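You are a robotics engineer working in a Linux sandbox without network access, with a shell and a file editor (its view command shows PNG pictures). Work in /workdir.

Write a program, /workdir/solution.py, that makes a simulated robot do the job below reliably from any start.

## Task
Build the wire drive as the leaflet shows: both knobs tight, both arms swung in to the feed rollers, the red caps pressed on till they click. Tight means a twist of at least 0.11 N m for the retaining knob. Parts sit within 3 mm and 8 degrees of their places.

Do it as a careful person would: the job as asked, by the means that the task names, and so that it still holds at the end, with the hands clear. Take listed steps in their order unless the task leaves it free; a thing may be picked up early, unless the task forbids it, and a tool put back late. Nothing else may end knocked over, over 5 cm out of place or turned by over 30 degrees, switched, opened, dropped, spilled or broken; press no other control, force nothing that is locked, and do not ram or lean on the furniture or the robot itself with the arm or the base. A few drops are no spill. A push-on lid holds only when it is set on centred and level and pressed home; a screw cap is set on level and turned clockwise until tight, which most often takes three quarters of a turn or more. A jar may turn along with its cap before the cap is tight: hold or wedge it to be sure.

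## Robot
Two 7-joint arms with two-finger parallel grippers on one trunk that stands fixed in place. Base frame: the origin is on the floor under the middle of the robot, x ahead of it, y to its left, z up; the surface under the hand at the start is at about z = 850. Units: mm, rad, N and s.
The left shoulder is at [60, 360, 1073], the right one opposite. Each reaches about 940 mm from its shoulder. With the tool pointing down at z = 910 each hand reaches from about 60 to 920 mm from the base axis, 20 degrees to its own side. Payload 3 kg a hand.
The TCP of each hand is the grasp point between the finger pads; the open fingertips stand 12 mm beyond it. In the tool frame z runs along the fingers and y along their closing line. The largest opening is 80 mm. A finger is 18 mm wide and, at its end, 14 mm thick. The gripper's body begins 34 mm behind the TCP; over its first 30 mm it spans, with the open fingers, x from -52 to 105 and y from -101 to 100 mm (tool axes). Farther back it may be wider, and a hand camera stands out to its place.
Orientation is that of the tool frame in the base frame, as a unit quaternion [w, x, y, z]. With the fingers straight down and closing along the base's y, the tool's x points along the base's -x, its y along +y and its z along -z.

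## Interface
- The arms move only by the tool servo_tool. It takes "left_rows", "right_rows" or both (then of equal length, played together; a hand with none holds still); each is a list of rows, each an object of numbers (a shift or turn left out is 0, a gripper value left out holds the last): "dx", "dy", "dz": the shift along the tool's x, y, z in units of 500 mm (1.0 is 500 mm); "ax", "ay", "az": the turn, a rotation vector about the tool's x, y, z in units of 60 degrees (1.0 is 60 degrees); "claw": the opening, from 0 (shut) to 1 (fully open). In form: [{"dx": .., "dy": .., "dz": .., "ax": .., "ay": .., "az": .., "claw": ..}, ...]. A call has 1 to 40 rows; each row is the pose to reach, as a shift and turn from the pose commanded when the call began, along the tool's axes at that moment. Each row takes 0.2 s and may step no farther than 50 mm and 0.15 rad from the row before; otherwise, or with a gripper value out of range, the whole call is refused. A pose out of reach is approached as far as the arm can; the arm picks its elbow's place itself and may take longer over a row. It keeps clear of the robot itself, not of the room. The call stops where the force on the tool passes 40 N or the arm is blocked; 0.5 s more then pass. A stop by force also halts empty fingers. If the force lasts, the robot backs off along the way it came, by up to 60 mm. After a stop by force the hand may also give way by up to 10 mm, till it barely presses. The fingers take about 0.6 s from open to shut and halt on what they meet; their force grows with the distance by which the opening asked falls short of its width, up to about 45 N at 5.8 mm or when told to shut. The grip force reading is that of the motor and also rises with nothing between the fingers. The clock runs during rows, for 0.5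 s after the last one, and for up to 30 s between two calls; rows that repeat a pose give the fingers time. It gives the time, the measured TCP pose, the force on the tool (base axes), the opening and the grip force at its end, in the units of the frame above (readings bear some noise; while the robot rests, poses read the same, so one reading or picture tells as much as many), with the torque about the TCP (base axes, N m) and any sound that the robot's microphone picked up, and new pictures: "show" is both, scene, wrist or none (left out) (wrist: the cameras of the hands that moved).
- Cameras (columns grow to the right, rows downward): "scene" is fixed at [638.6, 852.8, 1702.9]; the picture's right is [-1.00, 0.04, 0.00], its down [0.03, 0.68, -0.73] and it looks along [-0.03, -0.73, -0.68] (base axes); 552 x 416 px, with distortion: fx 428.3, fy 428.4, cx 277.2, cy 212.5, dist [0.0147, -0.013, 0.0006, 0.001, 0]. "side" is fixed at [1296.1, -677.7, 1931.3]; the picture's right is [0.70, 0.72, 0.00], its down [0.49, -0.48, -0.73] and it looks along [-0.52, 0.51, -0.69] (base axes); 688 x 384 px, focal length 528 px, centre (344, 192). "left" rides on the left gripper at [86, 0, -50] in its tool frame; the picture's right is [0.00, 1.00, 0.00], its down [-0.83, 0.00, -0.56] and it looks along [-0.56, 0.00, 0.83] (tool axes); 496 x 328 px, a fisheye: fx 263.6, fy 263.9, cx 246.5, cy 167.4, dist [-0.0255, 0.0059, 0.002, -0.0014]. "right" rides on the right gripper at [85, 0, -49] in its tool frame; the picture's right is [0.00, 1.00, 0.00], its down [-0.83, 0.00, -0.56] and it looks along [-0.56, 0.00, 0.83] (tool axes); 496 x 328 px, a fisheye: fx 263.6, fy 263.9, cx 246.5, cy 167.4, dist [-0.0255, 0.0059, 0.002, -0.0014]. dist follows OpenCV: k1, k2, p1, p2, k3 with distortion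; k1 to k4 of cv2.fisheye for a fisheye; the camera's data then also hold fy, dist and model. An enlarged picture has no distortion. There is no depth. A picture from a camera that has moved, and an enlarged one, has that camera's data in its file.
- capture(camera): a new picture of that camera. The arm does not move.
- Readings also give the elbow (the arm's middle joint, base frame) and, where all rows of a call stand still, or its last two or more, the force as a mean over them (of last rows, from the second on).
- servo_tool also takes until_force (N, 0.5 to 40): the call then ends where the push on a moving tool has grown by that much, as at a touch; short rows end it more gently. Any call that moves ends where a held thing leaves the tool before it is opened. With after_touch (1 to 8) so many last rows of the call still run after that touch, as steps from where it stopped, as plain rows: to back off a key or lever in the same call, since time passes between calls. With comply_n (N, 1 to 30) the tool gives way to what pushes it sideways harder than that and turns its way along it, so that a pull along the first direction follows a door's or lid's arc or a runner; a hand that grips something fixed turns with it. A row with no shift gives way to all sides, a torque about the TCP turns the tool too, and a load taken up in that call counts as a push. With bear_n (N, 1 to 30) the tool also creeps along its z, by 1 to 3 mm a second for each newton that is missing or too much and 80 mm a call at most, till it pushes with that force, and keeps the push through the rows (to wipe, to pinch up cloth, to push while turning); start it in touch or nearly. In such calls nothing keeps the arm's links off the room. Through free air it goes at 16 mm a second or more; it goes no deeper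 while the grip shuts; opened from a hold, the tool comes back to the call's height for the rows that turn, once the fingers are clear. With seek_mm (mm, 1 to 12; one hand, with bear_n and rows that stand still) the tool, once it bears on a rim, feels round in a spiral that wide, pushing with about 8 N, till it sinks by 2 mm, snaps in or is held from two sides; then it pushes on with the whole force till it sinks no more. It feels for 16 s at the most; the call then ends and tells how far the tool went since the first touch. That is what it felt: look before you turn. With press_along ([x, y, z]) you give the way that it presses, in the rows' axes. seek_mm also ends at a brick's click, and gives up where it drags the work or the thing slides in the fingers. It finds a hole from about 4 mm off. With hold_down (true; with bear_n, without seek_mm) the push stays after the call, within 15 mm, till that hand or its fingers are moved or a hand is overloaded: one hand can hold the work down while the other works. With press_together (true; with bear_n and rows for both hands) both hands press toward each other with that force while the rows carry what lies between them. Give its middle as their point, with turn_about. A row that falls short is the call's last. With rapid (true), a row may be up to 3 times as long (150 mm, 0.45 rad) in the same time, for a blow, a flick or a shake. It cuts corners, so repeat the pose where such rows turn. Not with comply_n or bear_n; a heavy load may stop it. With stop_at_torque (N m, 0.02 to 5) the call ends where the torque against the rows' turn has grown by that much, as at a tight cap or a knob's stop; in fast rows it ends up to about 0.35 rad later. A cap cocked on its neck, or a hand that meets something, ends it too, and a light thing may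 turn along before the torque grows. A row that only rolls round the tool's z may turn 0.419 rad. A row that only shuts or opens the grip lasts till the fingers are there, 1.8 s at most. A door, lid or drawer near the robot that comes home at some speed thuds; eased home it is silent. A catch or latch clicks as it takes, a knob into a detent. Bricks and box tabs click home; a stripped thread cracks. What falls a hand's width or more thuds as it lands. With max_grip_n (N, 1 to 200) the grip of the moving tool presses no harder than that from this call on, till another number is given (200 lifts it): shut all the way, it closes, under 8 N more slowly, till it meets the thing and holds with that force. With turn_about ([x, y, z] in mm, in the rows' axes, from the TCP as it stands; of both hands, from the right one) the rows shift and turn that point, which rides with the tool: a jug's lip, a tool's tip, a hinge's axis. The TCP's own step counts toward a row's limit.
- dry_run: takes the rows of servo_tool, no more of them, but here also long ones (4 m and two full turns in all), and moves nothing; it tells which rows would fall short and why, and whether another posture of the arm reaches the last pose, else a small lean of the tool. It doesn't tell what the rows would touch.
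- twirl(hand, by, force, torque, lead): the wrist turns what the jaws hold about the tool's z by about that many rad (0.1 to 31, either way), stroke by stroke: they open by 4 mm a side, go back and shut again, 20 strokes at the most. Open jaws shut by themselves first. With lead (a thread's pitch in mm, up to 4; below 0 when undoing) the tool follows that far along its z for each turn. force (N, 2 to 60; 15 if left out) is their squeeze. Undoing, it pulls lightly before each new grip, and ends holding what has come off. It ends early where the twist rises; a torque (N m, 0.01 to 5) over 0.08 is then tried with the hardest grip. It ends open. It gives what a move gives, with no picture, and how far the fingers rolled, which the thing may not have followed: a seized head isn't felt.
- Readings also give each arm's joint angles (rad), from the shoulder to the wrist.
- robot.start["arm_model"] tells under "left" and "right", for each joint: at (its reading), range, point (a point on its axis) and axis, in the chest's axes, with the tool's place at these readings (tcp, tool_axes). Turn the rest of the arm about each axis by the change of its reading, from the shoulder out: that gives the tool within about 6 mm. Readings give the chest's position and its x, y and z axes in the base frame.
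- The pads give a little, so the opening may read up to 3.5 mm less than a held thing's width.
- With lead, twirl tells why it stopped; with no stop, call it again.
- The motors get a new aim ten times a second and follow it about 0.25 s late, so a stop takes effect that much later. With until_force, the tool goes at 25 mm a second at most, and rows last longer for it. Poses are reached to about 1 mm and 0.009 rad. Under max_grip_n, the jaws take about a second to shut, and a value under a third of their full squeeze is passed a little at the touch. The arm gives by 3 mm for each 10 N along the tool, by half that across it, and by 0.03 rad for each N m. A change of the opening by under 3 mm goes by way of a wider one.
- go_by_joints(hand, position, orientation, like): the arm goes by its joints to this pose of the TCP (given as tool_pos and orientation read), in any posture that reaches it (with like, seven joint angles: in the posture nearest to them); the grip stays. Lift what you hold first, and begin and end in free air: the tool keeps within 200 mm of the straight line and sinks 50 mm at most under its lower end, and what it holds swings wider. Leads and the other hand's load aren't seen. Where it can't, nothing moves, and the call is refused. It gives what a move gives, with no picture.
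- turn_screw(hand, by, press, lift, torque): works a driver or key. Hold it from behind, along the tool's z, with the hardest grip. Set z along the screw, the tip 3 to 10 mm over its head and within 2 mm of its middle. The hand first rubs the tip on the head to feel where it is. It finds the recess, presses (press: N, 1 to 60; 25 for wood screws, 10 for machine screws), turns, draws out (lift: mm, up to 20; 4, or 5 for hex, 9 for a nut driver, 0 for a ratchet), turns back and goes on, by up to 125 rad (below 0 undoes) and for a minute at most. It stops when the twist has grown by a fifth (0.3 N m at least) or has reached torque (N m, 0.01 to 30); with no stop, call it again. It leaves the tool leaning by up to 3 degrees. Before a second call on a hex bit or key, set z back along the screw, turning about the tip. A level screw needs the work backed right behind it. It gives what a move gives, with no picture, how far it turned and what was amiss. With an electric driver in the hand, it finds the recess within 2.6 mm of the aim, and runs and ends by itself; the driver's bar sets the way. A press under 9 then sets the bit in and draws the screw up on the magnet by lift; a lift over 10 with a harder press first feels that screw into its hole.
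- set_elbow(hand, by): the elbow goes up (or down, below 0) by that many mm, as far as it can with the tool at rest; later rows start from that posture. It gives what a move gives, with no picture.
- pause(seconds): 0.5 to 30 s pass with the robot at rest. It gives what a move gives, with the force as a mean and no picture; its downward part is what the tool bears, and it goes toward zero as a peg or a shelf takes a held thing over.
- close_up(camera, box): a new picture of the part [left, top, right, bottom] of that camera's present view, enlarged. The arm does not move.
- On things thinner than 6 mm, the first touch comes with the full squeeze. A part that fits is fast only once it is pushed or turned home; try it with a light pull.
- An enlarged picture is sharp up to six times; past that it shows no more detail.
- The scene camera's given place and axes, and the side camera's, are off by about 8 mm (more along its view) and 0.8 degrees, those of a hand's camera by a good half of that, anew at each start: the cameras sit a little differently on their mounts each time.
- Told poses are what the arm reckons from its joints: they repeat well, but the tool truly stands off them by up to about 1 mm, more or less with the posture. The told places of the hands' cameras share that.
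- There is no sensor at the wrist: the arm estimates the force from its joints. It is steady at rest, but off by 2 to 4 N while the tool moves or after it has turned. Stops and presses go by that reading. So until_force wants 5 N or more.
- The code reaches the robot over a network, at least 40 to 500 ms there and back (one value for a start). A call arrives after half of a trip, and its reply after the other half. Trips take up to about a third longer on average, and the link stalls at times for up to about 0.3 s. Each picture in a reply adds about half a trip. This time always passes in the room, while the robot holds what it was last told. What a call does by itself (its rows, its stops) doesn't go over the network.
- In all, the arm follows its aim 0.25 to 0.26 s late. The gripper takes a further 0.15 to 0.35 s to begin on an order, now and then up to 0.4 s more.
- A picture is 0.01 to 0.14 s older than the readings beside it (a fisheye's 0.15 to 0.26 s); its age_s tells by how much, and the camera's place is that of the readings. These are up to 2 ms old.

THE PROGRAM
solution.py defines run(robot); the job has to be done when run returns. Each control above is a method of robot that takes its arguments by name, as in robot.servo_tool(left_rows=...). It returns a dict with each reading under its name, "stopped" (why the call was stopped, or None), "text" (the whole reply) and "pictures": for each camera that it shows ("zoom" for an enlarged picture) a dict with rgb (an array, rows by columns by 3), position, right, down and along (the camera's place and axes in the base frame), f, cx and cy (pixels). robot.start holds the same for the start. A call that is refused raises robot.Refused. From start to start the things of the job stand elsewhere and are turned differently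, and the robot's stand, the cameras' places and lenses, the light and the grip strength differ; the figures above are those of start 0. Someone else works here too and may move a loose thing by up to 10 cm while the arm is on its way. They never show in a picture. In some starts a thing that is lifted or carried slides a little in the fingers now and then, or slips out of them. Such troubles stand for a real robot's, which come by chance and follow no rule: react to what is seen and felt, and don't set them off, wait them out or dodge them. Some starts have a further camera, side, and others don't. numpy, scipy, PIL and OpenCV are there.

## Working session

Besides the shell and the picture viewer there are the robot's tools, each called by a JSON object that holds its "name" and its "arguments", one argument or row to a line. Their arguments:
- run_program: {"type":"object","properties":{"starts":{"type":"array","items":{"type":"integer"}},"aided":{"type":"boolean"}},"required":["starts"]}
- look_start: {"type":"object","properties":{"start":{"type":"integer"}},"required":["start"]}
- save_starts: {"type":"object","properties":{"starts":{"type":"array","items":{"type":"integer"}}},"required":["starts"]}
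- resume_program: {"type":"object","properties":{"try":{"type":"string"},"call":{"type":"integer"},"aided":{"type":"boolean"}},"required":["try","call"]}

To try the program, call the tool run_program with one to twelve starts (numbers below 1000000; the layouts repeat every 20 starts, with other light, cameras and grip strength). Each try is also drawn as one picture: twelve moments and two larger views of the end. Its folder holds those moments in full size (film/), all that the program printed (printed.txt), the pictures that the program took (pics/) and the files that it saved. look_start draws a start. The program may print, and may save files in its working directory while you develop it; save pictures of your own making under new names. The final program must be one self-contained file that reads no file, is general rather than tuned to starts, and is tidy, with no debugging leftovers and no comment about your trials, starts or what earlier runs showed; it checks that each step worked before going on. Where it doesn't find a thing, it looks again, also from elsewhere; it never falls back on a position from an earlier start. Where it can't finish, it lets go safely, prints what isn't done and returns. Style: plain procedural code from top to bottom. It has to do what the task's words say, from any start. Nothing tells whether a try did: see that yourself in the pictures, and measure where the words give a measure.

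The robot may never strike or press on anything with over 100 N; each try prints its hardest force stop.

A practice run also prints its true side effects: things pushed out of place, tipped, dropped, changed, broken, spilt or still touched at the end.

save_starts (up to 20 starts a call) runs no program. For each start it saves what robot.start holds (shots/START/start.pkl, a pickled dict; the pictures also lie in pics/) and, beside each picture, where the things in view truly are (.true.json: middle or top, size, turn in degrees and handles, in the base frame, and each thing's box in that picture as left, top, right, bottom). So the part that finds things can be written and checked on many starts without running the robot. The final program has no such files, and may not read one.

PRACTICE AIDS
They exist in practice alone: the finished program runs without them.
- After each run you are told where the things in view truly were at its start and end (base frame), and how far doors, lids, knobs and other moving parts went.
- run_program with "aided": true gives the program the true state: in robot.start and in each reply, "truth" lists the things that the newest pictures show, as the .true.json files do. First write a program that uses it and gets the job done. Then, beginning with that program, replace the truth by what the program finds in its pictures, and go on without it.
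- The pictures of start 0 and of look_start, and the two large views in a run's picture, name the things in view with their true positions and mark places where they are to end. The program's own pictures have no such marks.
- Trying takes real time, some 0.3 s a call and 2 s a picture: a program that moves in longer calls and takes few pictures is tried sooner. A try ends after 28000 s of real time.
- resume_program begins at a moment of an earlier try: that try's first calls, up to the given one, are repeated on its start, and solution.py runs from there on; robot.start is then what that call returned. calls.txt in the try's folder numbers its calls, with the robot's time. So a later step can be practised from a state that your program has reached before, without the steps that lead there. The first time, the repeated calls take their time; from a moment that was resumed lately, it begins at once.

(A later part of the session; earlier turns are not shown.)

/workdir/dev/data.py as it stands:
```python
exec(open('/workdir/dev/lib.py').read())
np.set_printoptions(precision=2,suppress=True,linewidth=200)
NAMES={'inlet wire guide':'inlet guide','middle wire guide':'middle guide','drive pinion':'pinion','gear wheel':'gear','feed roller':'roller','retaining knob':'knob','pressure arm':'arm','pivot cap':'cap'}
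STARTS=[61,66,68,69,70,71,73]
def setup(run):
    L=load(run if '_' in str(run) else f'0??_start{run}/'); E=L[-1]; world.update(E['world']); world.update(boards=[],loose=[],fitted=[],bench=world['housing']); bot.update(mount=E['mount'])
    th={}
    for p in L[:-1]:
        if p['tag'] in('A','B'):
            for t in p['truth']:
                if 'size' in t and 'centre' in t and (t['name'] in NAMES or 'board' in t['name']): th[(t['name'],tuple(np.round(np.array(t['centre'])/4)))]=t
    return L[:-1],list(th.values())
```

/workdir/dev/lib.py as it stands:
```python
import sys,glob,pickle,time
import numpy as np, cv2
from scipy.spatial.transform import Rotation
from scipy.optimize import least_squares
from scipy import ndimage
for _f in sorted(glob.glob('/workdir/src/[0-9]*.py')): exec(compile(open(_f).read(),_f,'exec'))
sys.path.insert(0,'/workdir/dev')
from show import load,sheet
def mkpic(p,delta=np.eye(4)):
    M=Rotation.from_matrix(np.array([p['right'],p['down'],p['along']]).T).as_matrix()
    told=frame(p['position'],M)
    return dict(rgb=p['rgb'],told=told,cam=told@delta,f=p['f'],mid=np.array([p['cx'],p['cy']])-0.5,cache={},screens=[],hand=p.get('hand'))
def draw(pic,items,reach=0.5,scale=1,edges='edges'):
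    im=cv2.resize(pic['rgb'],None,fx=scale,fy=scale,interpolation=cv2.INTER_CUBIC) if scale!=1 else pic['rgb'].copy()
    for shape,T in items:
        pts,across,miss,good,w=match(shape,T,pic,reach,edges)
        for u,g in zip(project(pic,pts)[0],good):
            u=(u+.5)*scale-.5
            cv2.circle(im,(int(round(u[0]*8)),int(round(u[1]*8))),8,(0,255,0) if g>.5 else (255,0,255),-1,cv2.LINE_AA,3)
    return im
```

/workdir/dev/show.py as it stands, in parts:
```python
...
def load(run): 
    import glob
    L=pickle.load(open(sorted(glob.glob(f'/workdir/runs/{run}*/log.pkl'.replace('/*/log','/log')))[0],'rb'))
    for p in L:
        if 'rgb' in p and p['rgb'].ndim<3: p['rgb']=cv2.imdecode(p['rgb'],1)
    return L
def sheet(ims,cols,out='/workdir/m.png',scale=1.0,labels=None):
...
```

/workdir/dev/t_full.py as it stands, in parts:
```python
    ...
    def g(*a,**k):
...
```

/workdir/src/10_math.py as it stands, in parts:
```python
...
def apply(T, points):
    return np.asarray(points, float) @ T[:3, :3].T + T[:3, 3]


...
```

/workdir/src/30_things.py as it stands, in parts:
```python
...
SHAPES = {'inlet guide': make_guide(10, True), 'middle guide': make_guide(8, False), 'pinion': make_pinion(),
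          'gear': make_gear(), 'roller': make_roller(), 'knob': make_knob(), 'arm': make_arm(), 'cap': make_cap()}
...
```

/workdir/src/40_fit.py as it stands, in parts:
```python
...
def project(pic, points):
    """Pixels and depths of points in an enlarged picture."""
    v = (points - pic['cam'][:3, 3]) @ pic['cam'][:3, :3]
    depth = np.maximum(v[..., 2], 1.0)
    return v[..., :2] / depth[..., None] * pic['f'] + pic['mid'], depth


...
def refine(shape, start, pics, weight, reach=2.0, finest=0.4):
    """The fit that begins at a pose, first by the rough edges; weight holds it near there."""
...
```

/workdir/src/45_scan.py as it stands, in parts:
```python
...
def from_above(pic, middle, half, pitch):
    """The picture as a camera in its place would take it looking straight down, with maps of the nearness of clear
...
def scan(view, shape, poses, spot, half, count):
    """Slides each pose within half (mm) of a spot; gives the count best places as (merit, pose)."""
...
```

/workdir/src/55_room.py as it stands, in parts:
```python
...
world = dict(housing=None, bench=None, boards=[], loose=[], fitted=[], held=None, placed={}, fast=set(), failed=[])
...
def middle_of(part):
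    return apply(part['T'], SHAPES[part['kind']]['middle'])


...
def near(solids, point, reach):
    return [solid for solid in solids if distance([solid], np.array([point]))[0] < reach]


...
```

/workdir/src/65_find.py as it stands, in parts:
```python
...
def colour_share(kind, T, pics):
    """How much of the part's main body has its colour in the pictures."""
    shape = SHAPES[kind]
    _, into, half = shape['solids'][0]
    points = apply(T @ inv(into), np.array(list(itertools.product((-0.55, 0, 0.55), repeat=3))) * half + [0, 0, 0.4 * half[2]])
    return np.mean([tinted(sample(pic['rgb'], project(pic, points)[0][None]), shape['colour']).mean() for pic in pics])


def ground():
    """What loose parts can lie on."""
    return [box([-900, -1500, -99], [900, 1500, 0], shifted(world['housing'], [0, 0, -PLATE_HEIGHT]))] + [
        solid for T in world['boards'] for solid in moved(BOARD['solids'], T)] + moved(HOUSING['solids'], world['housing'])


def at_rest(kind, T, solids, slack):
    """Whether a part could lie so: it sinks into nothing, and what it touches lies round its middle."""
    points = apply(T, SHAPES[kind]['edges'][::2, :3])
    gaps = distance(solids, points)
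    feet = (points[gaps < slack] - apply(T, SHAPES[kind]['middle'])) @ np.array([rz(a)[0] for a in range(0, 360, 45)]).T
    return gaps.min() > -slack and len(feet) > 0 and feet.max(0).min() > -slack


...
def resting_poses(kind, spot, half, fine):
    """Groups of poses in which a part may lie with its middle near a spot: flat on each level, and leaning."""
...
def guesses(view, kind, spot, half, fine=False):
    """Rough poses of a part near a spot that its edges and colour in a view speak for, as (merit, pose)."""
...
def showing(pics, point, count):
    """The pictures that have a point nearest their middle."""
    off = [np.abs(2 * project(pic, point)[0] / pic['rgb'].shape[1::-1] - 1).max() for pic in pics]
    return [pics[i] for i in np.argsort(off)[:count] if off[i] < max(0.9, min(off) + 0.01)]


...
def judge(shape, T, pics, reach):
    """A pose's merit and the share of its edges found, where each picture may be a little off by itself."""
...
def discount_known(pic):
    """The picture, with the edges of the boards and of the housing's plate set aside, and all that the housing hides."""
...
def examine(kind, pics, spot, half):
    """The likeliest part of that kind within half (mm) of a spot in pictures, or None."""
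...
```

View /workdir/m.png

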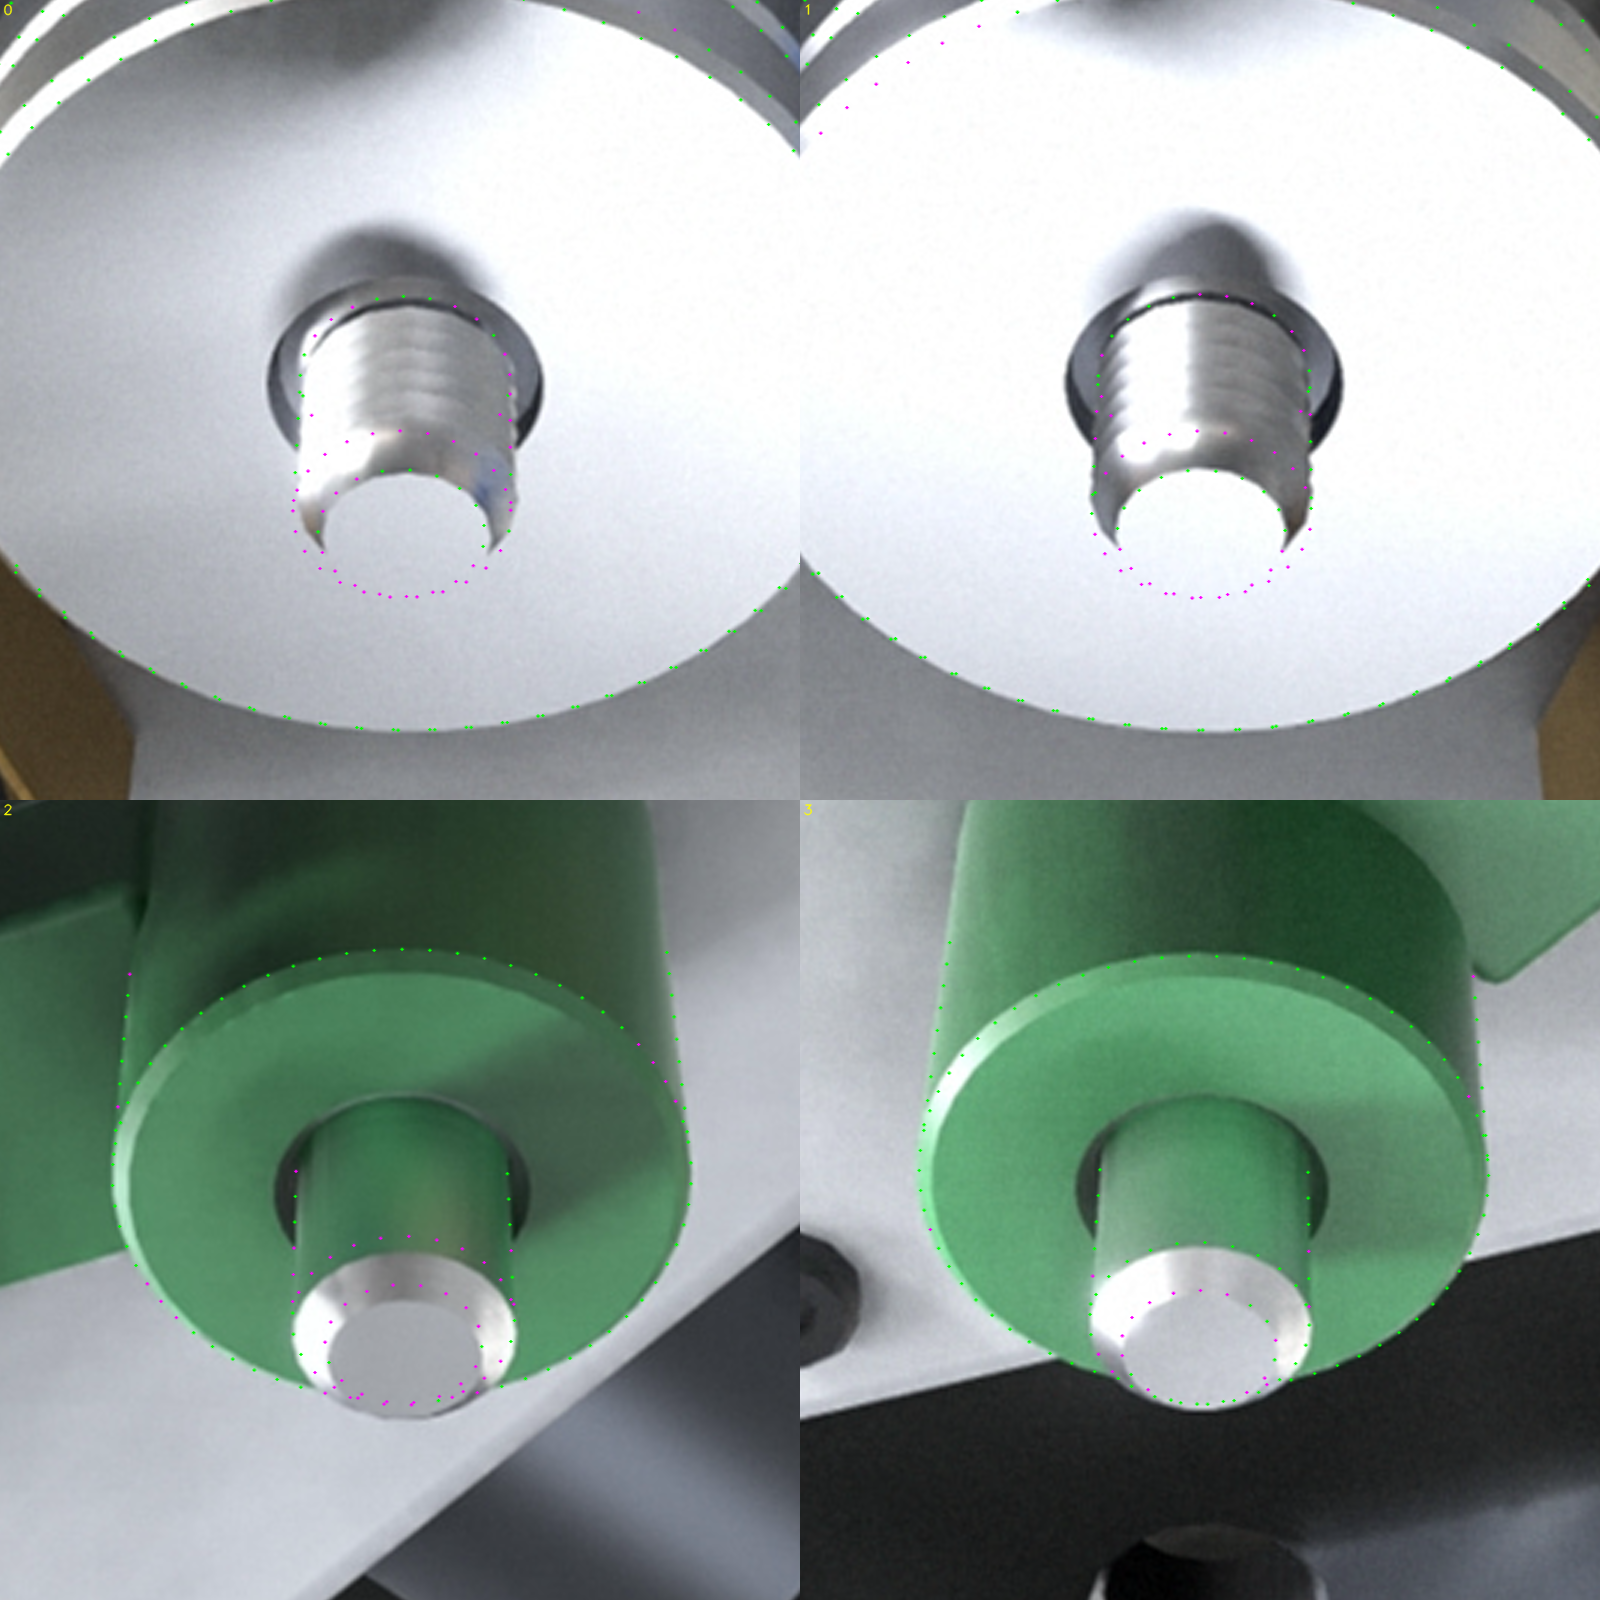

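```bash
cd /workdir; sed -n '6,16p' runs/018_start6/trace.txt | cut -c1-700; echo; sed -n '6p;155,160p' runs/018_start1/trace.txt | cut -c1-700; echo; sed -n '6p;68,76p' runs/018_start11/trace.txt | cut -c1-700;  sed -n '114,124p' runs/018_start6/trace.txt | cut -c1-400; python3 - <<'E'
import json,glob
for s in (1,6,11):
    th={}
    for f in glob.glob(f'/workdir/shots/{s}/pics/*.true.json'):
        d=json.load(open(f)); 
        for t in (d if isinstance(d,list) else d.get('things',[])):
            if 'centre' in t: th[(t['name'],tuple(t['centre']))]=t
    print(s,[(k[0],[round(v) for v in k[1]],t.get('size')) for k,t in th.items() if any(w in k[0] for w in('inlet','cap','pinion','housing'))])
E
```

```text
[ 114   160s]    survey: 2 boards; arm [  -3 -255  -21] t1 m216; arm [-29 379 -23] t1 m221; middle guide [-159 -257  -37] t89 m81; pinion [-119  -16  -44] t1 m167; gear [107 310 -30] t0 m180; gear [-100  209  -31] t49 m128; roller [-113 -164  -41] t4 m130; roller [ -18 -426  -35] t30 m128; knob [  51 -456  -45] t179 m114; knob [ -49 -178  -38] t3 m66; cap [106 215 -40] t1 m81; cap [  64 -330  -27] t0 m76 cpu 32s #17..30
[ 114   160s] == inlet guide
[ 180   242s]    survey: 2 boards; arm [  -3 -255  -21] t1 m216; arm [-29 379 -23] t1 m221; middle guide [-159 -257  -37] t89 m81; pinion [-119  -16  -44] t1 m167; gear [107 310 -30] t0 m180; gear [-100  209  -31] t49 m128; roller [-113 -164  -41] t4 m130; roller [ -18 -426  -35] t30 m128; knob [  51 -456  -45] t179 m114; knob [ -49 -178  -38] t3 m66; cap [106 215 -40] t1 m81; cap [  64 -330  -27] t0 m76 cpu 7s #31..44
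[ 306   340s]    survey: 2 boards; arm [  -3 -255  -21] t1 m216; arm [-29 379 -23] t1 m221; middle guide [-159 -257  -37] t89 m81; pinion [-119  -16  -44] t1 m167; gear [107 310 -30] t0 m180; gear [-100  209  -31] t49 m128; roller [-113 -164  -41] t4 m130; roller [ -18 -426  -35] t30 m128; knob [  51 -456  -45] t179 m114; knob [ -49 -178  -38] t3 m66; cap [106 215 -40] t1 m81; cap [  64 -330  -27] t0 m76; inlet guide [-118  134  -34] t1 m114 cpu 11s #45..70
[ 313   359s]    inspect: [542.9 149.9 850.6] tilt 0 yaw -145 share 0.73 moved 0.8  #71..72
[ 313   359s]    plan_pick: left lean 0 yaw -145 width 26 open 40 inhand tilt 0 
[ 322   374s]    take_hold: gap 25.3 share 0.76 P [ 0.  0. 26.] axis [ 0.  0. -1.]  #73
[ 324   376s]    measure_held: share 0.84 P [-0.63 -0.05 26.81] axis [ 0. -0. -1.]  #74
[ 328   382s]    measure_held: share 0.75 P [-0.88 -0.04 26.91] axis [ 0. -0. -1.]  #75
[ 330   384s]    measure_held: share 0.76 P [-0.86 -0.02 26.89] axis [ 0. -0. -1.]  #76
[ 332   384s]    measure_site: share 0.67 seat [661.05 104.89] [661.85 106.16] [661.87 105.11]  #77..78

[ 114   155s]    survey: 2 boards; arm [ 74 388 -22] t0 m163; arm [ 105 -329  -23] t0 m139; inlet guide [-27 379 -22] t93 m46; middle guide [  19 -174  -33] t1 m60; pinion [-90 400 -34] t36 m78; gear [-129  102  -44] t1 m177; gear [-111  311  -32] t43 m153; roller [-111  -76  -42] t4 m98; roller [  36 -413  -27] t4 m64; knob [  12 -283  -21] t9 m72; knob [ -16 -347  -18] t14 m73; cap [ 49 156 -40] t0 m77 cpu 35s #17..30
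[ 564  1254s] == second cap
[ 631  1308s]    survey: 2 boards;  cpu 5s #152..165
[ 759  1408s]    survey: 2 boards; cap [-116 -340  -38] t89 m62 cpu 9s #166..191
[ 767  1426s]    inspect: [ 452.7 -423.6  860.2] tilt 90 yaw -94 share 0.69 moved 2.2  #192..193
[ 767  1426s]    plan_pick: right lean 0 yaw -4 width 20 open 34 inhand tilt 90 
[ 776  1442s]    take_hold: gap 18.9 share 0.53 P [-11.  -0.   8.] axis [ 1.   -0.01 -0.  ]  #194

[ 114   202s]    survey: 2 boards; arm [  6 273 -21] t1 m169; arm [  77 -192  -30] t25 m229; inlet guide [  2 167 -35] t90 m117; middle guide [ 110 -447  -41] t90 m116; pinion [-52 179 -44] t1 m155; gear [ 39 425 -43] t6 m197; gear [-106  100  -43] t0 m122; roller [  43 -375  -29] t0 m105; roller [-108 -297  -27] t1 m97; knob [-118 -140  -39] t2 m64; knob [-144 -389  -36] t90 m61; cap [ 10 323 -25] t0 m65; cap [   2 -260  -25] t2 m56 cpu 32s #17..30
[ 369   720s]    on_pin: share 0.89 at [661.89 -83.96] height 0.28 yaw 89.4  #87
[ 369   720s] == pinion
[ 377   734s]    inspect: None  #88..89
[ 443   813s]    survey: 2 boards; arm [  77 -192  -30] t25 m229; gear [ 39 424 -43] t6 m197; roller [  43 -375  -29] t0 m105; roller [-108 -298  -27] t1 m97; knob [-118 -140  -39] t2 m64; knob [-144 -389  -36] t90 m61; cap [ 10 323 -25] t0 m65; cap [   2 -260  -25] t2 m56; arm [  7 273 -22] t1 m163; gear [-106  100  -43] t1 m132; pinion [-119  182  -44] t1 m164 cpu 9s #90..103
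[ 451   839s]    inspect: [542.5  97.8 850.1] tilt 0 yaw 11 share 0.67 moved 1.2  #104..105
[ 451   839s]    plan_pick: right lean 0 yaw 21 width 20 open 34 inhand tilt 0 
[ 460   859s]    take_hold: gap 18.5 share 0.61 P [ 0.   0.  25.7] axis [-0. -0. -1.]  #106
[ 462   862s]    measure_held: share 0.64 P [-0.17 -0.01 26.61] axis [-0.  0. -1.]  #107
[ 466   869s]    measure_held: share 0.60 P [-0.24  0.03 26.66] axis [-0.  0. -1.]  #108
[ 634  1036s]    on_pin: share 0.71 at [642.78  53.01] height 0.53 yaw -8.0  #156
[ 634  1036s] == second knob
[ 641  1047s]    inspect: [ 712.  -438.6  868.5] tilt 180 yaw -34 share 0.58 moved 1.8  #157..158
[ 641  1047s]    plan_pick: right lean 48 yaw -153 width 28 open 42 inhand tilt 132 
[ 645  1057s]    take_hold TROUBLE: the knob is no longer where it was pics 159..159
[ 650  1070s]    find_housing: [662.3  16.1 897.6] tilt 0 yaw 0  #160
[ 656  1076s]    look_around: arm [  -4 -255  -21] t1 m216; arm [-29 379 -23] t1 m221; cap [106 216 -40] t1 m81; cap [  63 -330  -27] t0 m18; knob [  50 -455  -44] t180 m18; knob [  71 -524  -43] t179 m102  #161
[ 656  1076s]    recover:   #160..161
[ 663  1090s]    inspect: [ 732.5 -507.8  868.5] tilt 180 yaw -45 share 0.54 moved 0.3  #162..163
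[ 663  1090s]    plan_pick: right lean 48 yaw 147 width 28 open 42 inhand tilt 132 
[ 673  1113s]    take_hold: gap 26.7 share 0.79 P [2.5 0.  2.3] axis [-0.74  0.    0.67]  #164
1 [('inlet wire guide', [534, 307, 881], [38.0, 26.0, 30.0]), ('drive pinion', [472, 319, 869], [37.0, 37.0, 20.0]), ('pivot cap', [611, 73, 858], [20.0, 20.0, 16.0]), ('pivot cap', [444, -423, 860], [20.0, 20.0, 16.0]), ('wire drive housing', [575, -90, 890], [254.0, 166.0, 81.0])]
6 [('inlet wire guide', [536, 145, 865], [38.0, 26.0, 30.0]), ('drive pinion', [543, 1, 860], [37.0, 37.0, 20.0]), ('pivot cap', [768, 232, 858], [20.0, 20.0, 16.0]), ('pivot cap', [725, -314, 874], [20.0, 20.0, 16.0]), ('wire drive housing', [675, 10, 890], [254.0, 166.0, 81.0])]
11 [('inlet wire guide', [655, 84, 863], [38.0, 26.0, 30.0]), ('drive pinion', [610, 94, 860], [37.0, 37.0, 20.0]), ('pivot cap', [671, 239, 874], [20.0, 20.0, 16.0]), ('pivot cap', [664, -343, 874], [20.0, 20.0, 16.0])]
```

```bash
cd /workdir; export OMP_NUM_THREADS=1 OPENBLAS_NUM_THREADS=1; cat > dev/miss.py <<'E'
exec(open('/workdir/dev/data.py').read())
ims=[]
for run,kind,place,rng in (('018_start6','inlet guide',[541,148,865],range(17,31)),('018_start1','cap',[444,-423,860],range(17,31))):
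    L=load(run+'/'); E=L[-1]; world.update(E['world']); world.update(loose=[],fitted=[]); place=np.array(place,float)
    pics=[L[i] for i in rng if L[i]['radius']==130]
    for p in showing(pics,place,3):
        u=project(p,place)[0].astype(int); print(run,u,p['point'].round())
        im=np.pad(p['rgb'],((200,200),(200,200),(0,0)))[u[1]:u[1]+400,u[0]:u[0]+400]; ims.append(im)
        middle,n=p['point'],round(p['radius']/45)
        view=from_above(discount_known(p),middle,1.15*p['radius'],1.2); H=[]
        for x,y in itertools.product(np.arange(n)-(n-1)/2,repeat=2):
            H+=[(round(s),(apply(T,SHAPES[kind]['middle'])-place).round()) for s,T in guesses(view,kind,middle+[60*x,60*y,0],33)]
        print('  hints',sorted(H,key=lambda h:-h[0])[:5])
        r=examine(kind,[p],place,12); print('  exam',r and (round(r['merit']),round(r['share'],2),middle_of(r).round()))
sheet(ims,3)
E
python3 dev/miss.py
```

```text
018_start6 [667 429] [536. 102. 867.]
  hints []
  exam None
018_start6 [ 71 604] [536. 267. 867.]
  hints []
  exam (110, 0.77, array([543., 151., 867.]))
018_start1 [763 432] [ 437. -493.  866.]
  hints [(34, array([ 2., -1.,  2.])), (32, array([ 0., -1.,  3.])), (27, array([ 1., -3.,  0.])), (25, array([ 1., -1., 17.])), (22, array([ 1.,  2., -2.]))]
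  exam None
018_start1 [162 498] [ 437. -333.  866.]
  hints [(24, array([0., 1., 0.])), (21, array([3., 9., 0.])), (21, array([0., 2., 3.])), (19, array([ 0., -1., -2.])), (18, array([ 0.,  2., -2.]))]
  exam (40, 0.54, array([ 444., -422.,  862.]))
```

View /workdir/m.png

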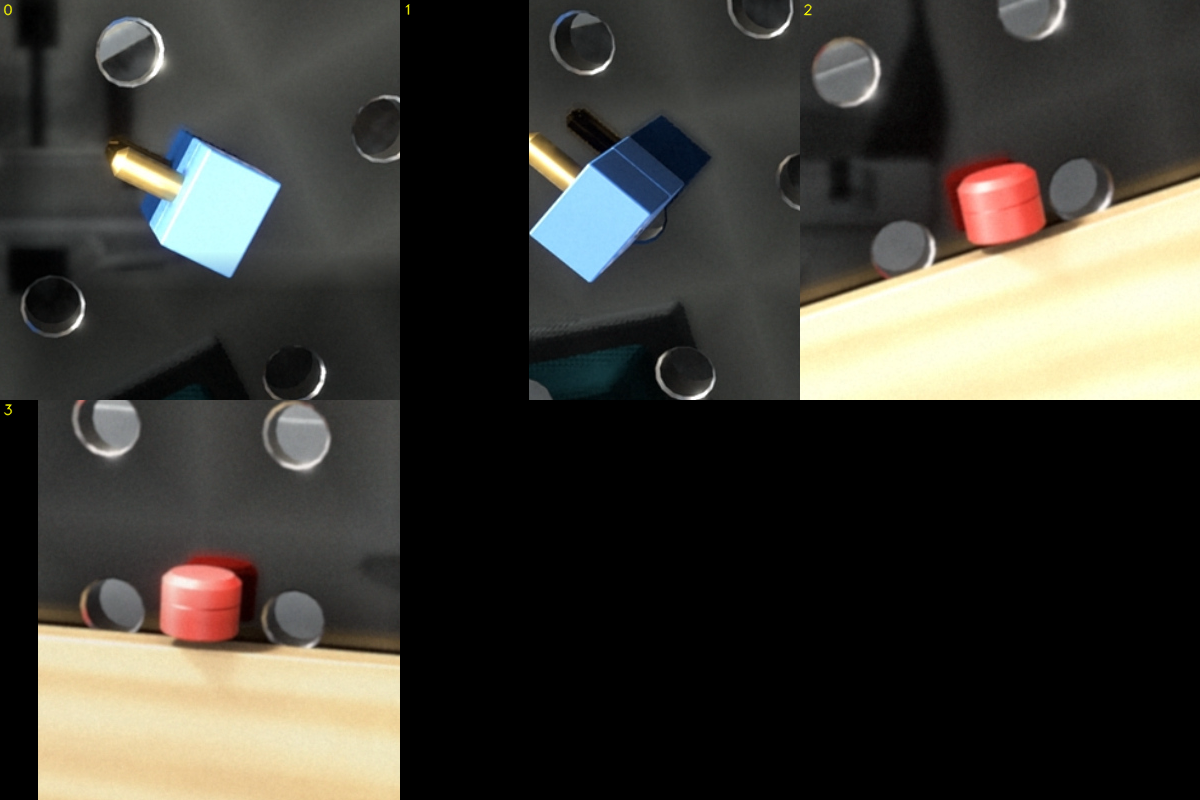

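```bash
cd /workdir; export OMP_NUM_THREADS=1 OPENBLAS_NUM_THREADS=1; cat > dev/miss2.py <<'E'
exec(open('/workdir/dev/data.py').read())
ims=[]
run,kind,place,rng='018_start1','cap',[444,-423,860],range(17,31)
L=load(run+'/'); E=L[-1]; world.update(E['world']); world.update(loose=[],fitted=[]); place=np.array(place,float)
pics=[L[i] for i in rng if L[i]['radius']==130]
p=discount_known(showing(pics,place,3)[0]); shape=SHAPES[kind]; spot=place; half=12
solids=near(ground(),spot,half+90)
view=from_above(p,spot,half+42,0.9)
u=project(p,place)[0].astype(int)
for sc,start in sorted(guesses(view,kind,spot,half,True),key=lambda g:-g[0])[:8]:
    T=refine(shape,start,[p],np.diag([0,0,3,300,300,0]),1.5,0.5)
    print(round(sc),apply(T,shape['middle']).round(1),T[:3,2].round(2),np.round(judge(shape,T,[p],0.5),2),at_rest(kind,T,solids,5),colour_share(kind,T,[p]))
    im=draw(p,[(shape,T)],scale=4); ims.append(im[4*u[1]-240:4*u[1]+240,4*u[0]-240:4*u[0]+240])
sheet(ims,4)
E
python3 dev/miss2.py
```

```text
34 [ 443.7 -423.8  862.8] [-0.85  0.15 -0.51] [13.12  0.3 ] True 0.9629629629629629
34 [ 445.6 -423.7  862.2] [-0.63  0.21 -0.75] [-0.13  0.2 ] True 0.9629629629629629
32 [ 445.8 -424.   862.8] [ 0.8  -0.13  0.59] [5.1  0.24] True 1.0
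30 [ 446.8 -424.   862.5] [ 0.58 -0.15  0.8 ] [-5.07  0.16] True 0.9259259259259259
30 [ 443.6 -422.9  860.2] [ 0.04  0.22 -0.97] [0.03 0.2 ] True 1.0
23 [ 443.3 -423.2  861.3] [ 0.34 -0.23  0.91] [-1.51  0.19] True 1.0
22 [ 442.3 -424.3  876.6] [ 0.11  0.99 -0.  ] [-5.09  0.16] False 1.0
20 [ 445.1 -421.4  859.7] [ 0.06  1.   -0.06] [-3.03  0.18] True 1.0
```

View /workdir/m.png

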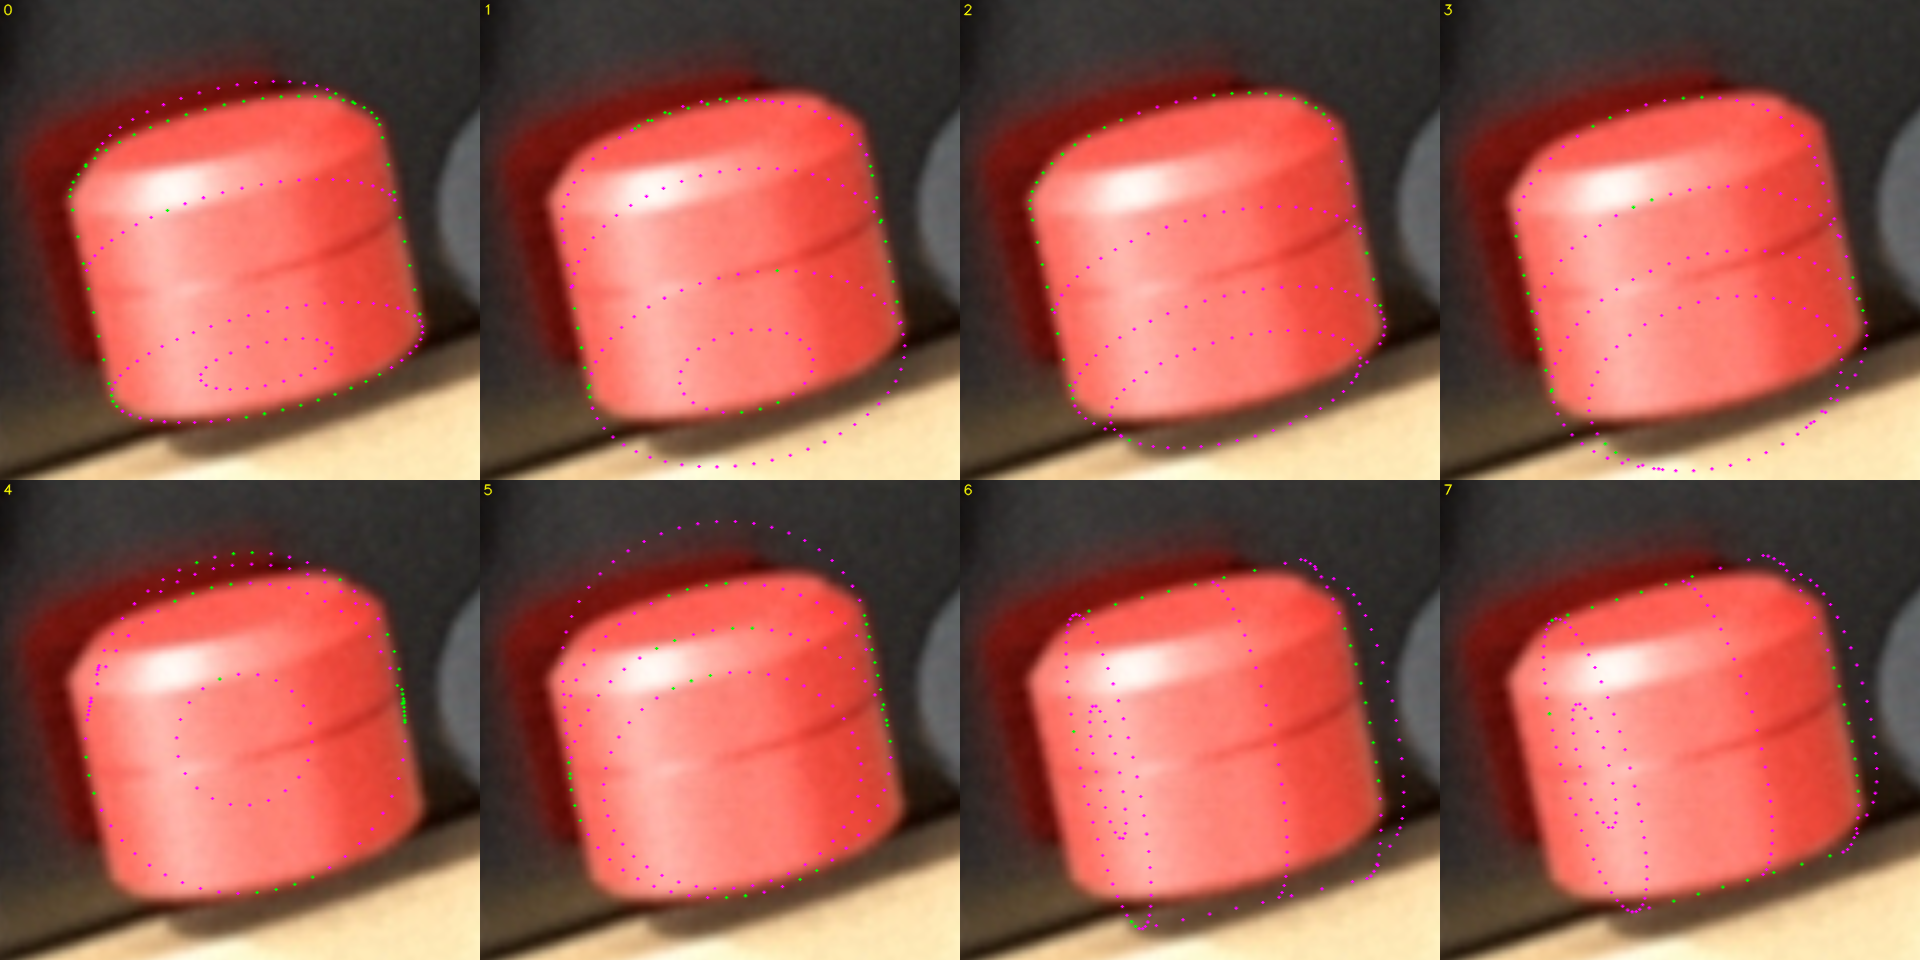

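```bash
cd /workdir; export OMP_NUM_THREADS=1 OPENBLAS_NUM_THREADS=1; cat > dev/miss3.py <<'E'
exec(open('/workdir/dev/miss2.py').read().split('for sc,start')[0])
for poses in list(resting_poses(kind,spot,half,True))[:6]:
    if len(poses)==18:
        for P in poses:
            (sc,T),=scan(view,shape,P[None],spot,half,1)
            F=refine(shape,T,[p],np.diag([0,0,3,300,300,0]),1.5,0.5)
            print(round(sc),apply(T,shape['middle']).round(1),T[:3,2].round(2),np.round(judge(shape,F,[p],0.5),2))
            if T[0,2]<-0.9 and T[2,3]<865: ims.append(draw(p,[(shape,F)],scale=4)[4*u[1]-240:4*u[1]+240,4*u[0]-240:4*u[0]+240])
ims.append(cv2.resize(view['rgb'],(480,480)))
sheet(ims,4)
E
python3 dev/miss3.py | tail -18
```

```text
14 [ 447.5 -426.5  860.2] [ 0. -1.  0.] [-1.23  0.19]
6 [ 443.1 -422.1  860.2] [ 0.34 -0.94  0.  ] [-15.13   0.06]
2 [ 441.3 -422.1  860.2] [ 0.64 -0.77  0.  ] [-7.72  0.13]
1 [ 441.3 -424.8  860.2] [ 0.87 -0.5   0.  ] [-9.79  0.12]
18 [ 446.7 -423.9  860.2] [ 0.98 -0.17  0.  ] [0.23 0.2 ]
9 [ 447.6 -421.2  860.2] [0.98 0.17 0.  ] [-16.93   0.07]
-5 [ 452.  -421.2  860.2] [0.87 0.5  0.  ] [-22.55   0.03]
-6 [ 444.  -421.2  860.2] [0.64 0.77 0.  ] [-18.28   0.06]
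6 [ 444.9 -420.3  860.2] [0.34 0.94 0.  ] [-12.69   0.1 ]
20 [ 444.9 -421.2  860.2] [0. 1. 0.] [-3.59  0.17]
4 [ 445.8 -434.5  860.2] [-0.34  0.94  0.  ] [-14.62   0.08]
-4 [ 445.8 -427.4  860.2] [-0.64  0.77  0.  ] [-14.93   0.08]
-3 [ 446.7 -426.5  860.2] [-0.87  0.5   0.  ] [-16.38   0.05]
16 [ 444.  -423.   860.2] [-0.98  0.17  0.  ] [35.98  0.51]
13 [ 444.  -422.1  860.2] [-0.98 -0.17  0.  ] [34.85  0.51]
-1 [ 446.7 -420.3  860.2] [-0.87 -0.5   0.  ] [-16.74   0.05]
-1 [ 450.2 -434.5  860.2] [-0.64 -0.77  0.  ] [-16.41   0.05]
10 [ 444.  -425.7  860.2] [-0.34 -0.94  0.  ] [-11.67   0.1 ]
```

View /workdir/m.png

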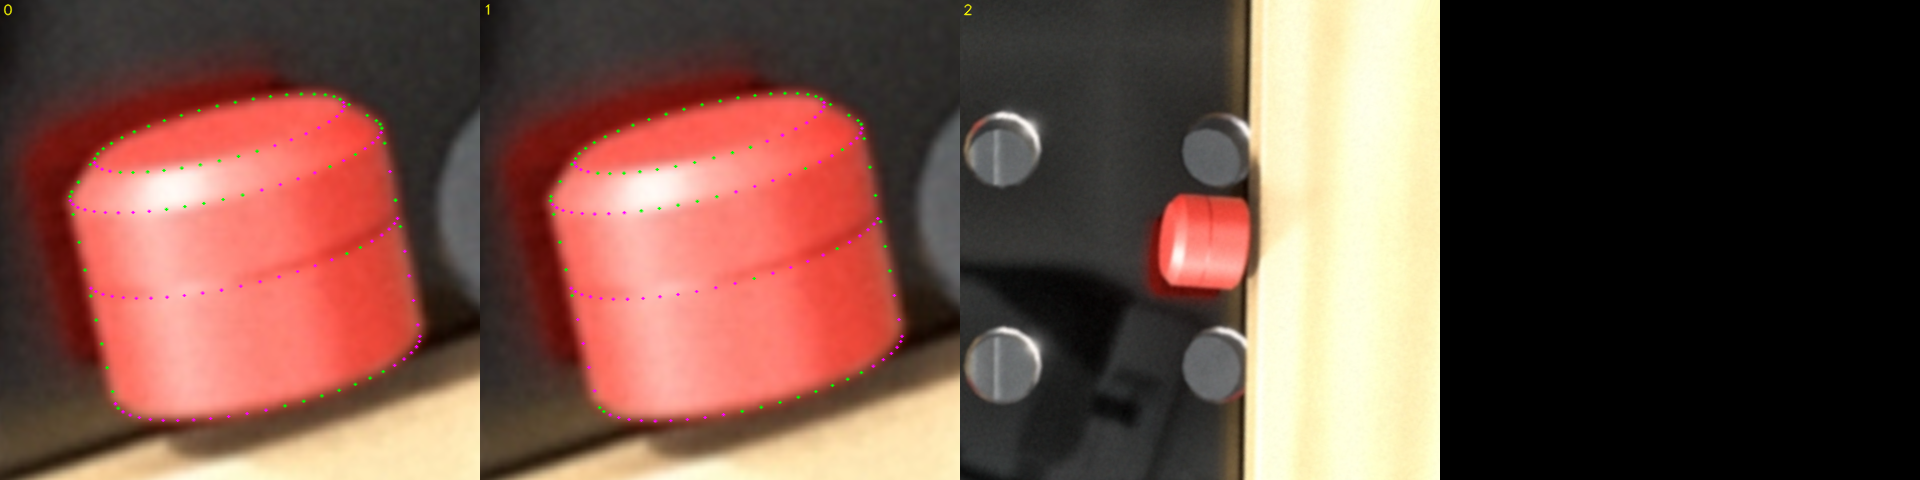

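```bash
cd /workdir; sed -n '30,46p' runs/018_start11/trace.txt | cut -c1-330; sed -n '205,216p' runs/018_start11/calls.txt | cut -c1-250; python3 - <<'E'
import pickle,numpy as np
S=pickle.load(open('/workdir/shots/11/start.pkl','rb'))
print(S['arm_model']['left']); print(S['pictures'].keys())
E
```

```text
[ 194   410s]    inspect: [760.5 244.5 879.1] tilt 90 yaw 36 share 0.67 moved 0.3  #46..47
[ 194   410s]    plan_pick: left lean 36 yaw -54 width 38 open 52 inhand tilt 54 
[ 203   430s]    take_hold: gap 37.3 share 0.67 P [-12.9  -9.   17.4] axis [ 0.81  0.   -0.59]  #48
[ 205   432s]    measure_held: share 0.82 P [-12.86  -8.71  16.08] axis [ 0.81  0.   -0.59]  #49
[ 205   432s]    plan_drop: at [ 84. 348. -13.] lean 51 part tilt 3 
[ 209   444s]    measure_held: share 0.91 P [-12.71  -8.77  16.39] axis [ 0.81  0.   -0.59]  #50
[ 210   448s]       play 6 -> [745.8 264.3 887.8] aim z 887.0 F [-0.5 -0.8  0.6] part [751.98 256.4  867.64] | None
[ 212   452s]       play -> [756.1 288.1 910.2] aim z 911.4 F [ 0.4 -0.5 -1.5] part  | the arm was blocked; the commanded pose is now the measured 
[ 212   452s]    put_down TROUBLE: the left hand did not get there: stopped in row 5 (left hand): the arm was blocked; the commanded pose is now the measured one pics 50..50
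[ 213   453s]       play -> [757.5 292.1 914. ] aim z 935.4 F [ 0.1 -0.7 -0.7] part  | the arm was blocked; the commanded pose is now the measured 
[ 213   453s]    recover TROUBLE: the left hand did not get there: stopped in row 3 (left hand): the arm was blocked; the commanded pose is now the measured one pics 51..50
[ 280   533s]    survey: 2 boards; arm [  77 -192  -30] t25 m229; middle guide [ 110 -447  -41] t90 m116; gear [ 39 425 -43] t6 m197; roller [  43 -375  -29] t0 m105; roller [-108 -297  -27] t1 m97; knob [-118 -140  -39] t2 m64; knob [-144 -389  -36] t90 m61; cap [ 10 323 -25] t0 m65; cap [   2 -260  -25] t2 m56; pinion [-51 179
[ 284   548s]    inspect: [752.  255.6 866.1] tilt 0 yaw 157 share 0.61 moved 0.4  #65..66
[ 284   548s]    plan_pick: left lean 0 yaw 157 width 26 open 40 inhand tilt 0 
[ 292   566s]    take_hold: gap 25.4 share 0.82 P [ 0.  0. 26.] axis [ 0.  0. -1.]  #67
[ 294   568s]    measure_held: share 0.85 P [-0.93 -0.01 25.54] axis [-0.  0. -1.]  #68
[ 298   578s]    measure_held: share 0.81 P [-0.91  0.17 25.6 ] axis [-0.  0. -1.]  #69
205 432.6 s close_up
206 436.0 s servo_tool
207 441.4 s servo_tool
208 443.6 s servo_tool
209 444.1 s close_up
210 447.7 s servo_tool
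211 449.7 s servo_tool
212 451.7 s servo_tool
213 453.2 s servo_tool
214 455.4 s servo_tool
215 459.2 s servo_tool
216 461.9 s servo_tool
{'at': [-0.51086, -0.43738, -0.03421, 2.31727, -0.01431, 1.26083, -0.53529], 'range': [[-2.86234, 2.86234], [-1.72788, 1.72788], [-2.86234, 2.86234], [0.10472, 3.03687], [-2.86234, 2.86234], [-0.57596, 3.12414], [-3.64774, 2.07694]], 'point': [[60.0, 360.0, 0.0], [60.0, 360.0, 0.0], [-56.8, 294.6, 286.2], [7.0, 333.5, 321.2], [342.2, 534.6, 282.9], [342.2, 534.6, 282.9], [417.9, 579.6, 176.0]], 'axis': [[0.0, 0.0, -1.0], [-0.4889, 0.8724, 0.0], [0.3696, 0.2071, -0.9058], [-0.5156, 0.8567, -0.0145], [-0.8184, -0.4874, 0.3043], [-0.5119, 0.859, -0.0009], [-0.0011, 0.0004, 1.0]], 'slides': [False, False, False, False, False, False, False], 'tcp': [418.0, 579.6, 76.0], 'tool_axes': [[-1.0, -0.0021, -0.0011], [-0.0021, 1.0, -0.0004], [0.0011, -0.0004, -1.0]]}
dict_keys(['scene', 'right', 'left', 'side'])
```

```bash
cd /workdir; cat > solution.py <<'E'
import numpy as np, cv2
def run(robot):
    r=robot.start
    def show(r): print(r['left_tool_pos'],r['left_orientation'],r['left_joint angles'],r['left_elbow'],r['left_contact_force'],r.get('stopped'))
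    show(r)
    print(robot.dry_run(left_rows=[dict(dz=-0.01*k) for k in range(1,12)])['text'])
    r=robot.servo_tool(left_rows=[dict(dz=-0.01*k) for k in range(1,12)]); show(r); print(r['text'])
    for cam in 'scene','side':
        p=robot.capture(camera=cam)['pictures'][cam]; cv2.imwrite(cam+'_now.png',np.asarray(p['rgb'])[:,:,::-1])
E
```

```text
(no output)
```

{"name": "resume_program", "arguments": {
  "try": "018_start11",
  "call": 211
}}

```text
start 11: the program ran to its end; ended at 454 s after 4 calls; force stops 0; side effects: carriage is still touched; picture: runs/019_start11/film.png
truly, at the start (base frame, mm): middle wire guide middle [772.0, -531.0, 858.0], turned 146.0 degrees; inlet wire guide middle [655.0, 84.0, 863.0], turned 167.0 degrees; drive pinion middle [610.0, 94.0, 860.0], turned 126.0 degrees; gear wheel middle [700.0, 339.0, 855.0], turned 39.0 degrees; feed roller middle [553.0, -381.0, 872.0], turned -174.0 degrees; pressure arm middle [671.0, 188.0, 878.0], turned -174.0 degrees; gear wheel middle [555.0, 15.0, 855.0], turned 83.0 degrees; feed roller middle [705.0, -458.0, 872.0], turned 80.0 degrees; pressure arm middle [736.0, -277.0, 870.0], turned 24.0 degrees; retaining knob middle [544.0, -223.0, 859.0], turned 12.0 degrees; pivot cap middle [671.0, 239.0, 874.0], turned 119.0 degrees; retaining knob middle [520.0, -472.0, 864.0], turned 95.0 degrees; pivot cap middle [664.0, -343.0, 874.0], turned -72.0 degrees; emergency stop knob middle [440.0, 533.0, 932.0], slid to 0.0 (shut 0.0, open 7.0); axis far button middle [385.0, 612.0, 910.0], slid to -0.0 (shut 0.0, open 4.0); axis home button middle [385.0, 662.0, 910.0], slid to -0.0 (shut 0.0, open 4.0)
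truly, at the end (base frame, mm): middle wire guide middle [772.0, -531.0, 858.0], turned 146.0 degrees; inlet wire guide middle [743.0, 258.0, 881.0], turned 157.0 degrees; drive pinion middle [542.0, 98.0, 860.0], turned -176.0 degrees; gear wheel middle [700.0, 339.0, 855.0], turned 39.0 degrees; feed roller middle [553.0, -381.0, 872.0], turned -174.0 degrees; pressure arm middle [671.0, 188.0, 878.0], turned -174.0 degrees; gear wheel middle [555.0, 15.0, 855.0], turned 83.0 degrees; feed roller middle [705.0, -458.0, 872.0], turned 80.0 degrees; pressure arm middle [736.0, -277.0, 870.0], turned 24.0 degrees; retaining knob middle [544.0, -223.0, 859.0], turned 12.0 degrees; pivot cap middle [671.0, 239.0, 874.0], turned 119.0 degrees; retaining knob middle [520.0, -472.0, 864.0], turned 95.0 degrees; pivot cap middle [664.0, -343.0, 874.0], turned -72.0 degrees; gear board middle [681.0, 217.0, 858.0], turned -93.0 degrees; knurled fixture pin middle [900.0, -50.0, 859.0], turned -90.0 degrees; axis carriage middle [961.0, 580.0, 1021.0], slid to -0.0 (shut 0.0, open 1300.0)
truly, parts that move: emergency stop knob slides from 0 (shut) to 7 (open) mm: 0 at the start, 0 to 0 on the way, 0 at the end; axis far button slides from 0 (shut) to 4 (open) mm: -0 at the start, -0 to -0 on the way, -0 at the end; axis home button slides from 0 (shut) to 4 (open) mm: -0 at the start, -0 to -0 on the way, -0 at the end; axis carriage slides from 0 (shut) to 1300 (open) mm: 0 at the start, 0 to 0 on the way, -0 at the end
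[745.6, 264.0, 886.5] [-0.36, -0.493, 0.756, -0.237] [-0.511, 1.087, 0.726, 1.206, 0.178, 1.391, 1.107] [355.9, 462.9, 1165.0] [0.0, -0.9, -0.9] None
every row is in reach
[756.2, 285.6, 908.7] [-0.36, -0.493, 0.756, -0.237] [-0.506, 1.098, 0.719, 1.105, 0.176, 1.48, 1.115] [356.9, 461.9, 1161.9] [0.6, -0.8, -0.5] stopped in row 9 (left hand): the arm was blocked (hand on something outside); the commanded pose is now the measured one
time_s: 452.8
left_tool_pos: [756.2, 285.6, 908.7]
left_orientation: [-0.36, -0.493, 0.756, -0.237]
left_contact_force: [0.6, -0.8, -0.5]
left_moment: [0.1, -0.07, -0.17]
left_finger_gap: 48.2
left_gripper_force: 0.1
left_joint angles: [-0.506, 1.098, 0.719, 1.105, 0.176, 1.48, 1.115]
left_elbow: [356.9, 461.9, 1161.9]
right_tool_pos: [400.6, -390.1, 1201.2]
right_orientation: [-0.003, -0.001, 1.0, 0.0]
right_contact_force: [1.7, 1.4, 0.1]
right_moment: [-0.22, -0.03, 0.17]
right_finger_gap: 79.5
right_gripper_force: 0.1
right_joint angles: [-0.009, -0.684, -0.058, 2.367, -0.038, 1.464, -0.051]
right_elbow: [-76.0, -364.1, 1370.2]
left joints allow a turn about the tool's z of: [5.061, -1.047]
the left wrist leant on something, up to 23 N
chest position: [-0.0, -0.1, 1072.9]
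chest axes: [[1.0, 0.0, 0.0], [0.0, 1.0, 0.0001], [0.0, -0.0001, 1.0]]
stops so far: 1
stopped in row 9 (left hand): the arm was blocked (hand on something outside); the commanded pose is now the measured one
```

```bash
cd /workdir; python3 - <<'E'
import cv2,glob,json,numpy as np
a=[cv2.imread(f) for f in ('runs/019_start11/scene_now.png','runs/019_start11/side_now.png')]
a=[cv2.resize(i,None,fx=1.6,fy=1.6,interpolation=cv2.INTER_CUBIC) for i in a]
h=max(i.shape[0] for i in a); cv2.imwrite('m.png',np.hstack([np.pad(i,((0,h-i.shape[0]),(0,0),(0,0))) for i in a]))
seen={}
for s in range(20):
    H=None; th={}
    for f in glob.glob(f'shots/{s}/pics/*.true.json'):
        d=json.load(open(f))
        for t in (d if isinstance(d,list) else d.get('things',[])):
            if 'centre' in t: th[(t['name'],tuple(t['centre']))]=t
    H=[np.array(k[1]) for k in th if 'housing' in k[0]]
    if not H: continue
    H=H[0]+[-13,7,10]
    for k,t in th.items():
        if not any(w in k[0] for w in ('guide','pinion','gear wheel','roller','pressure arm','retaining','pivot cap','board','housing')):
            seen.setdefault((k[0],tuple(np.round((np.array(k[1])-H)/3)*3),str(t.get('size')),t.get('turn') or t.get('turned') or t.get('yaw')),[]).append(s)
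for k,v in sorted(seen.items(),key=lambda x:x[0][:2]): print(k[0],[int(x) for x in k[1]],k[2],k[3],len(v))
E
```

```text
knurled fixture pin [237, 33, -42] [23.0, 23.0, 48.0] -90.0 1
```

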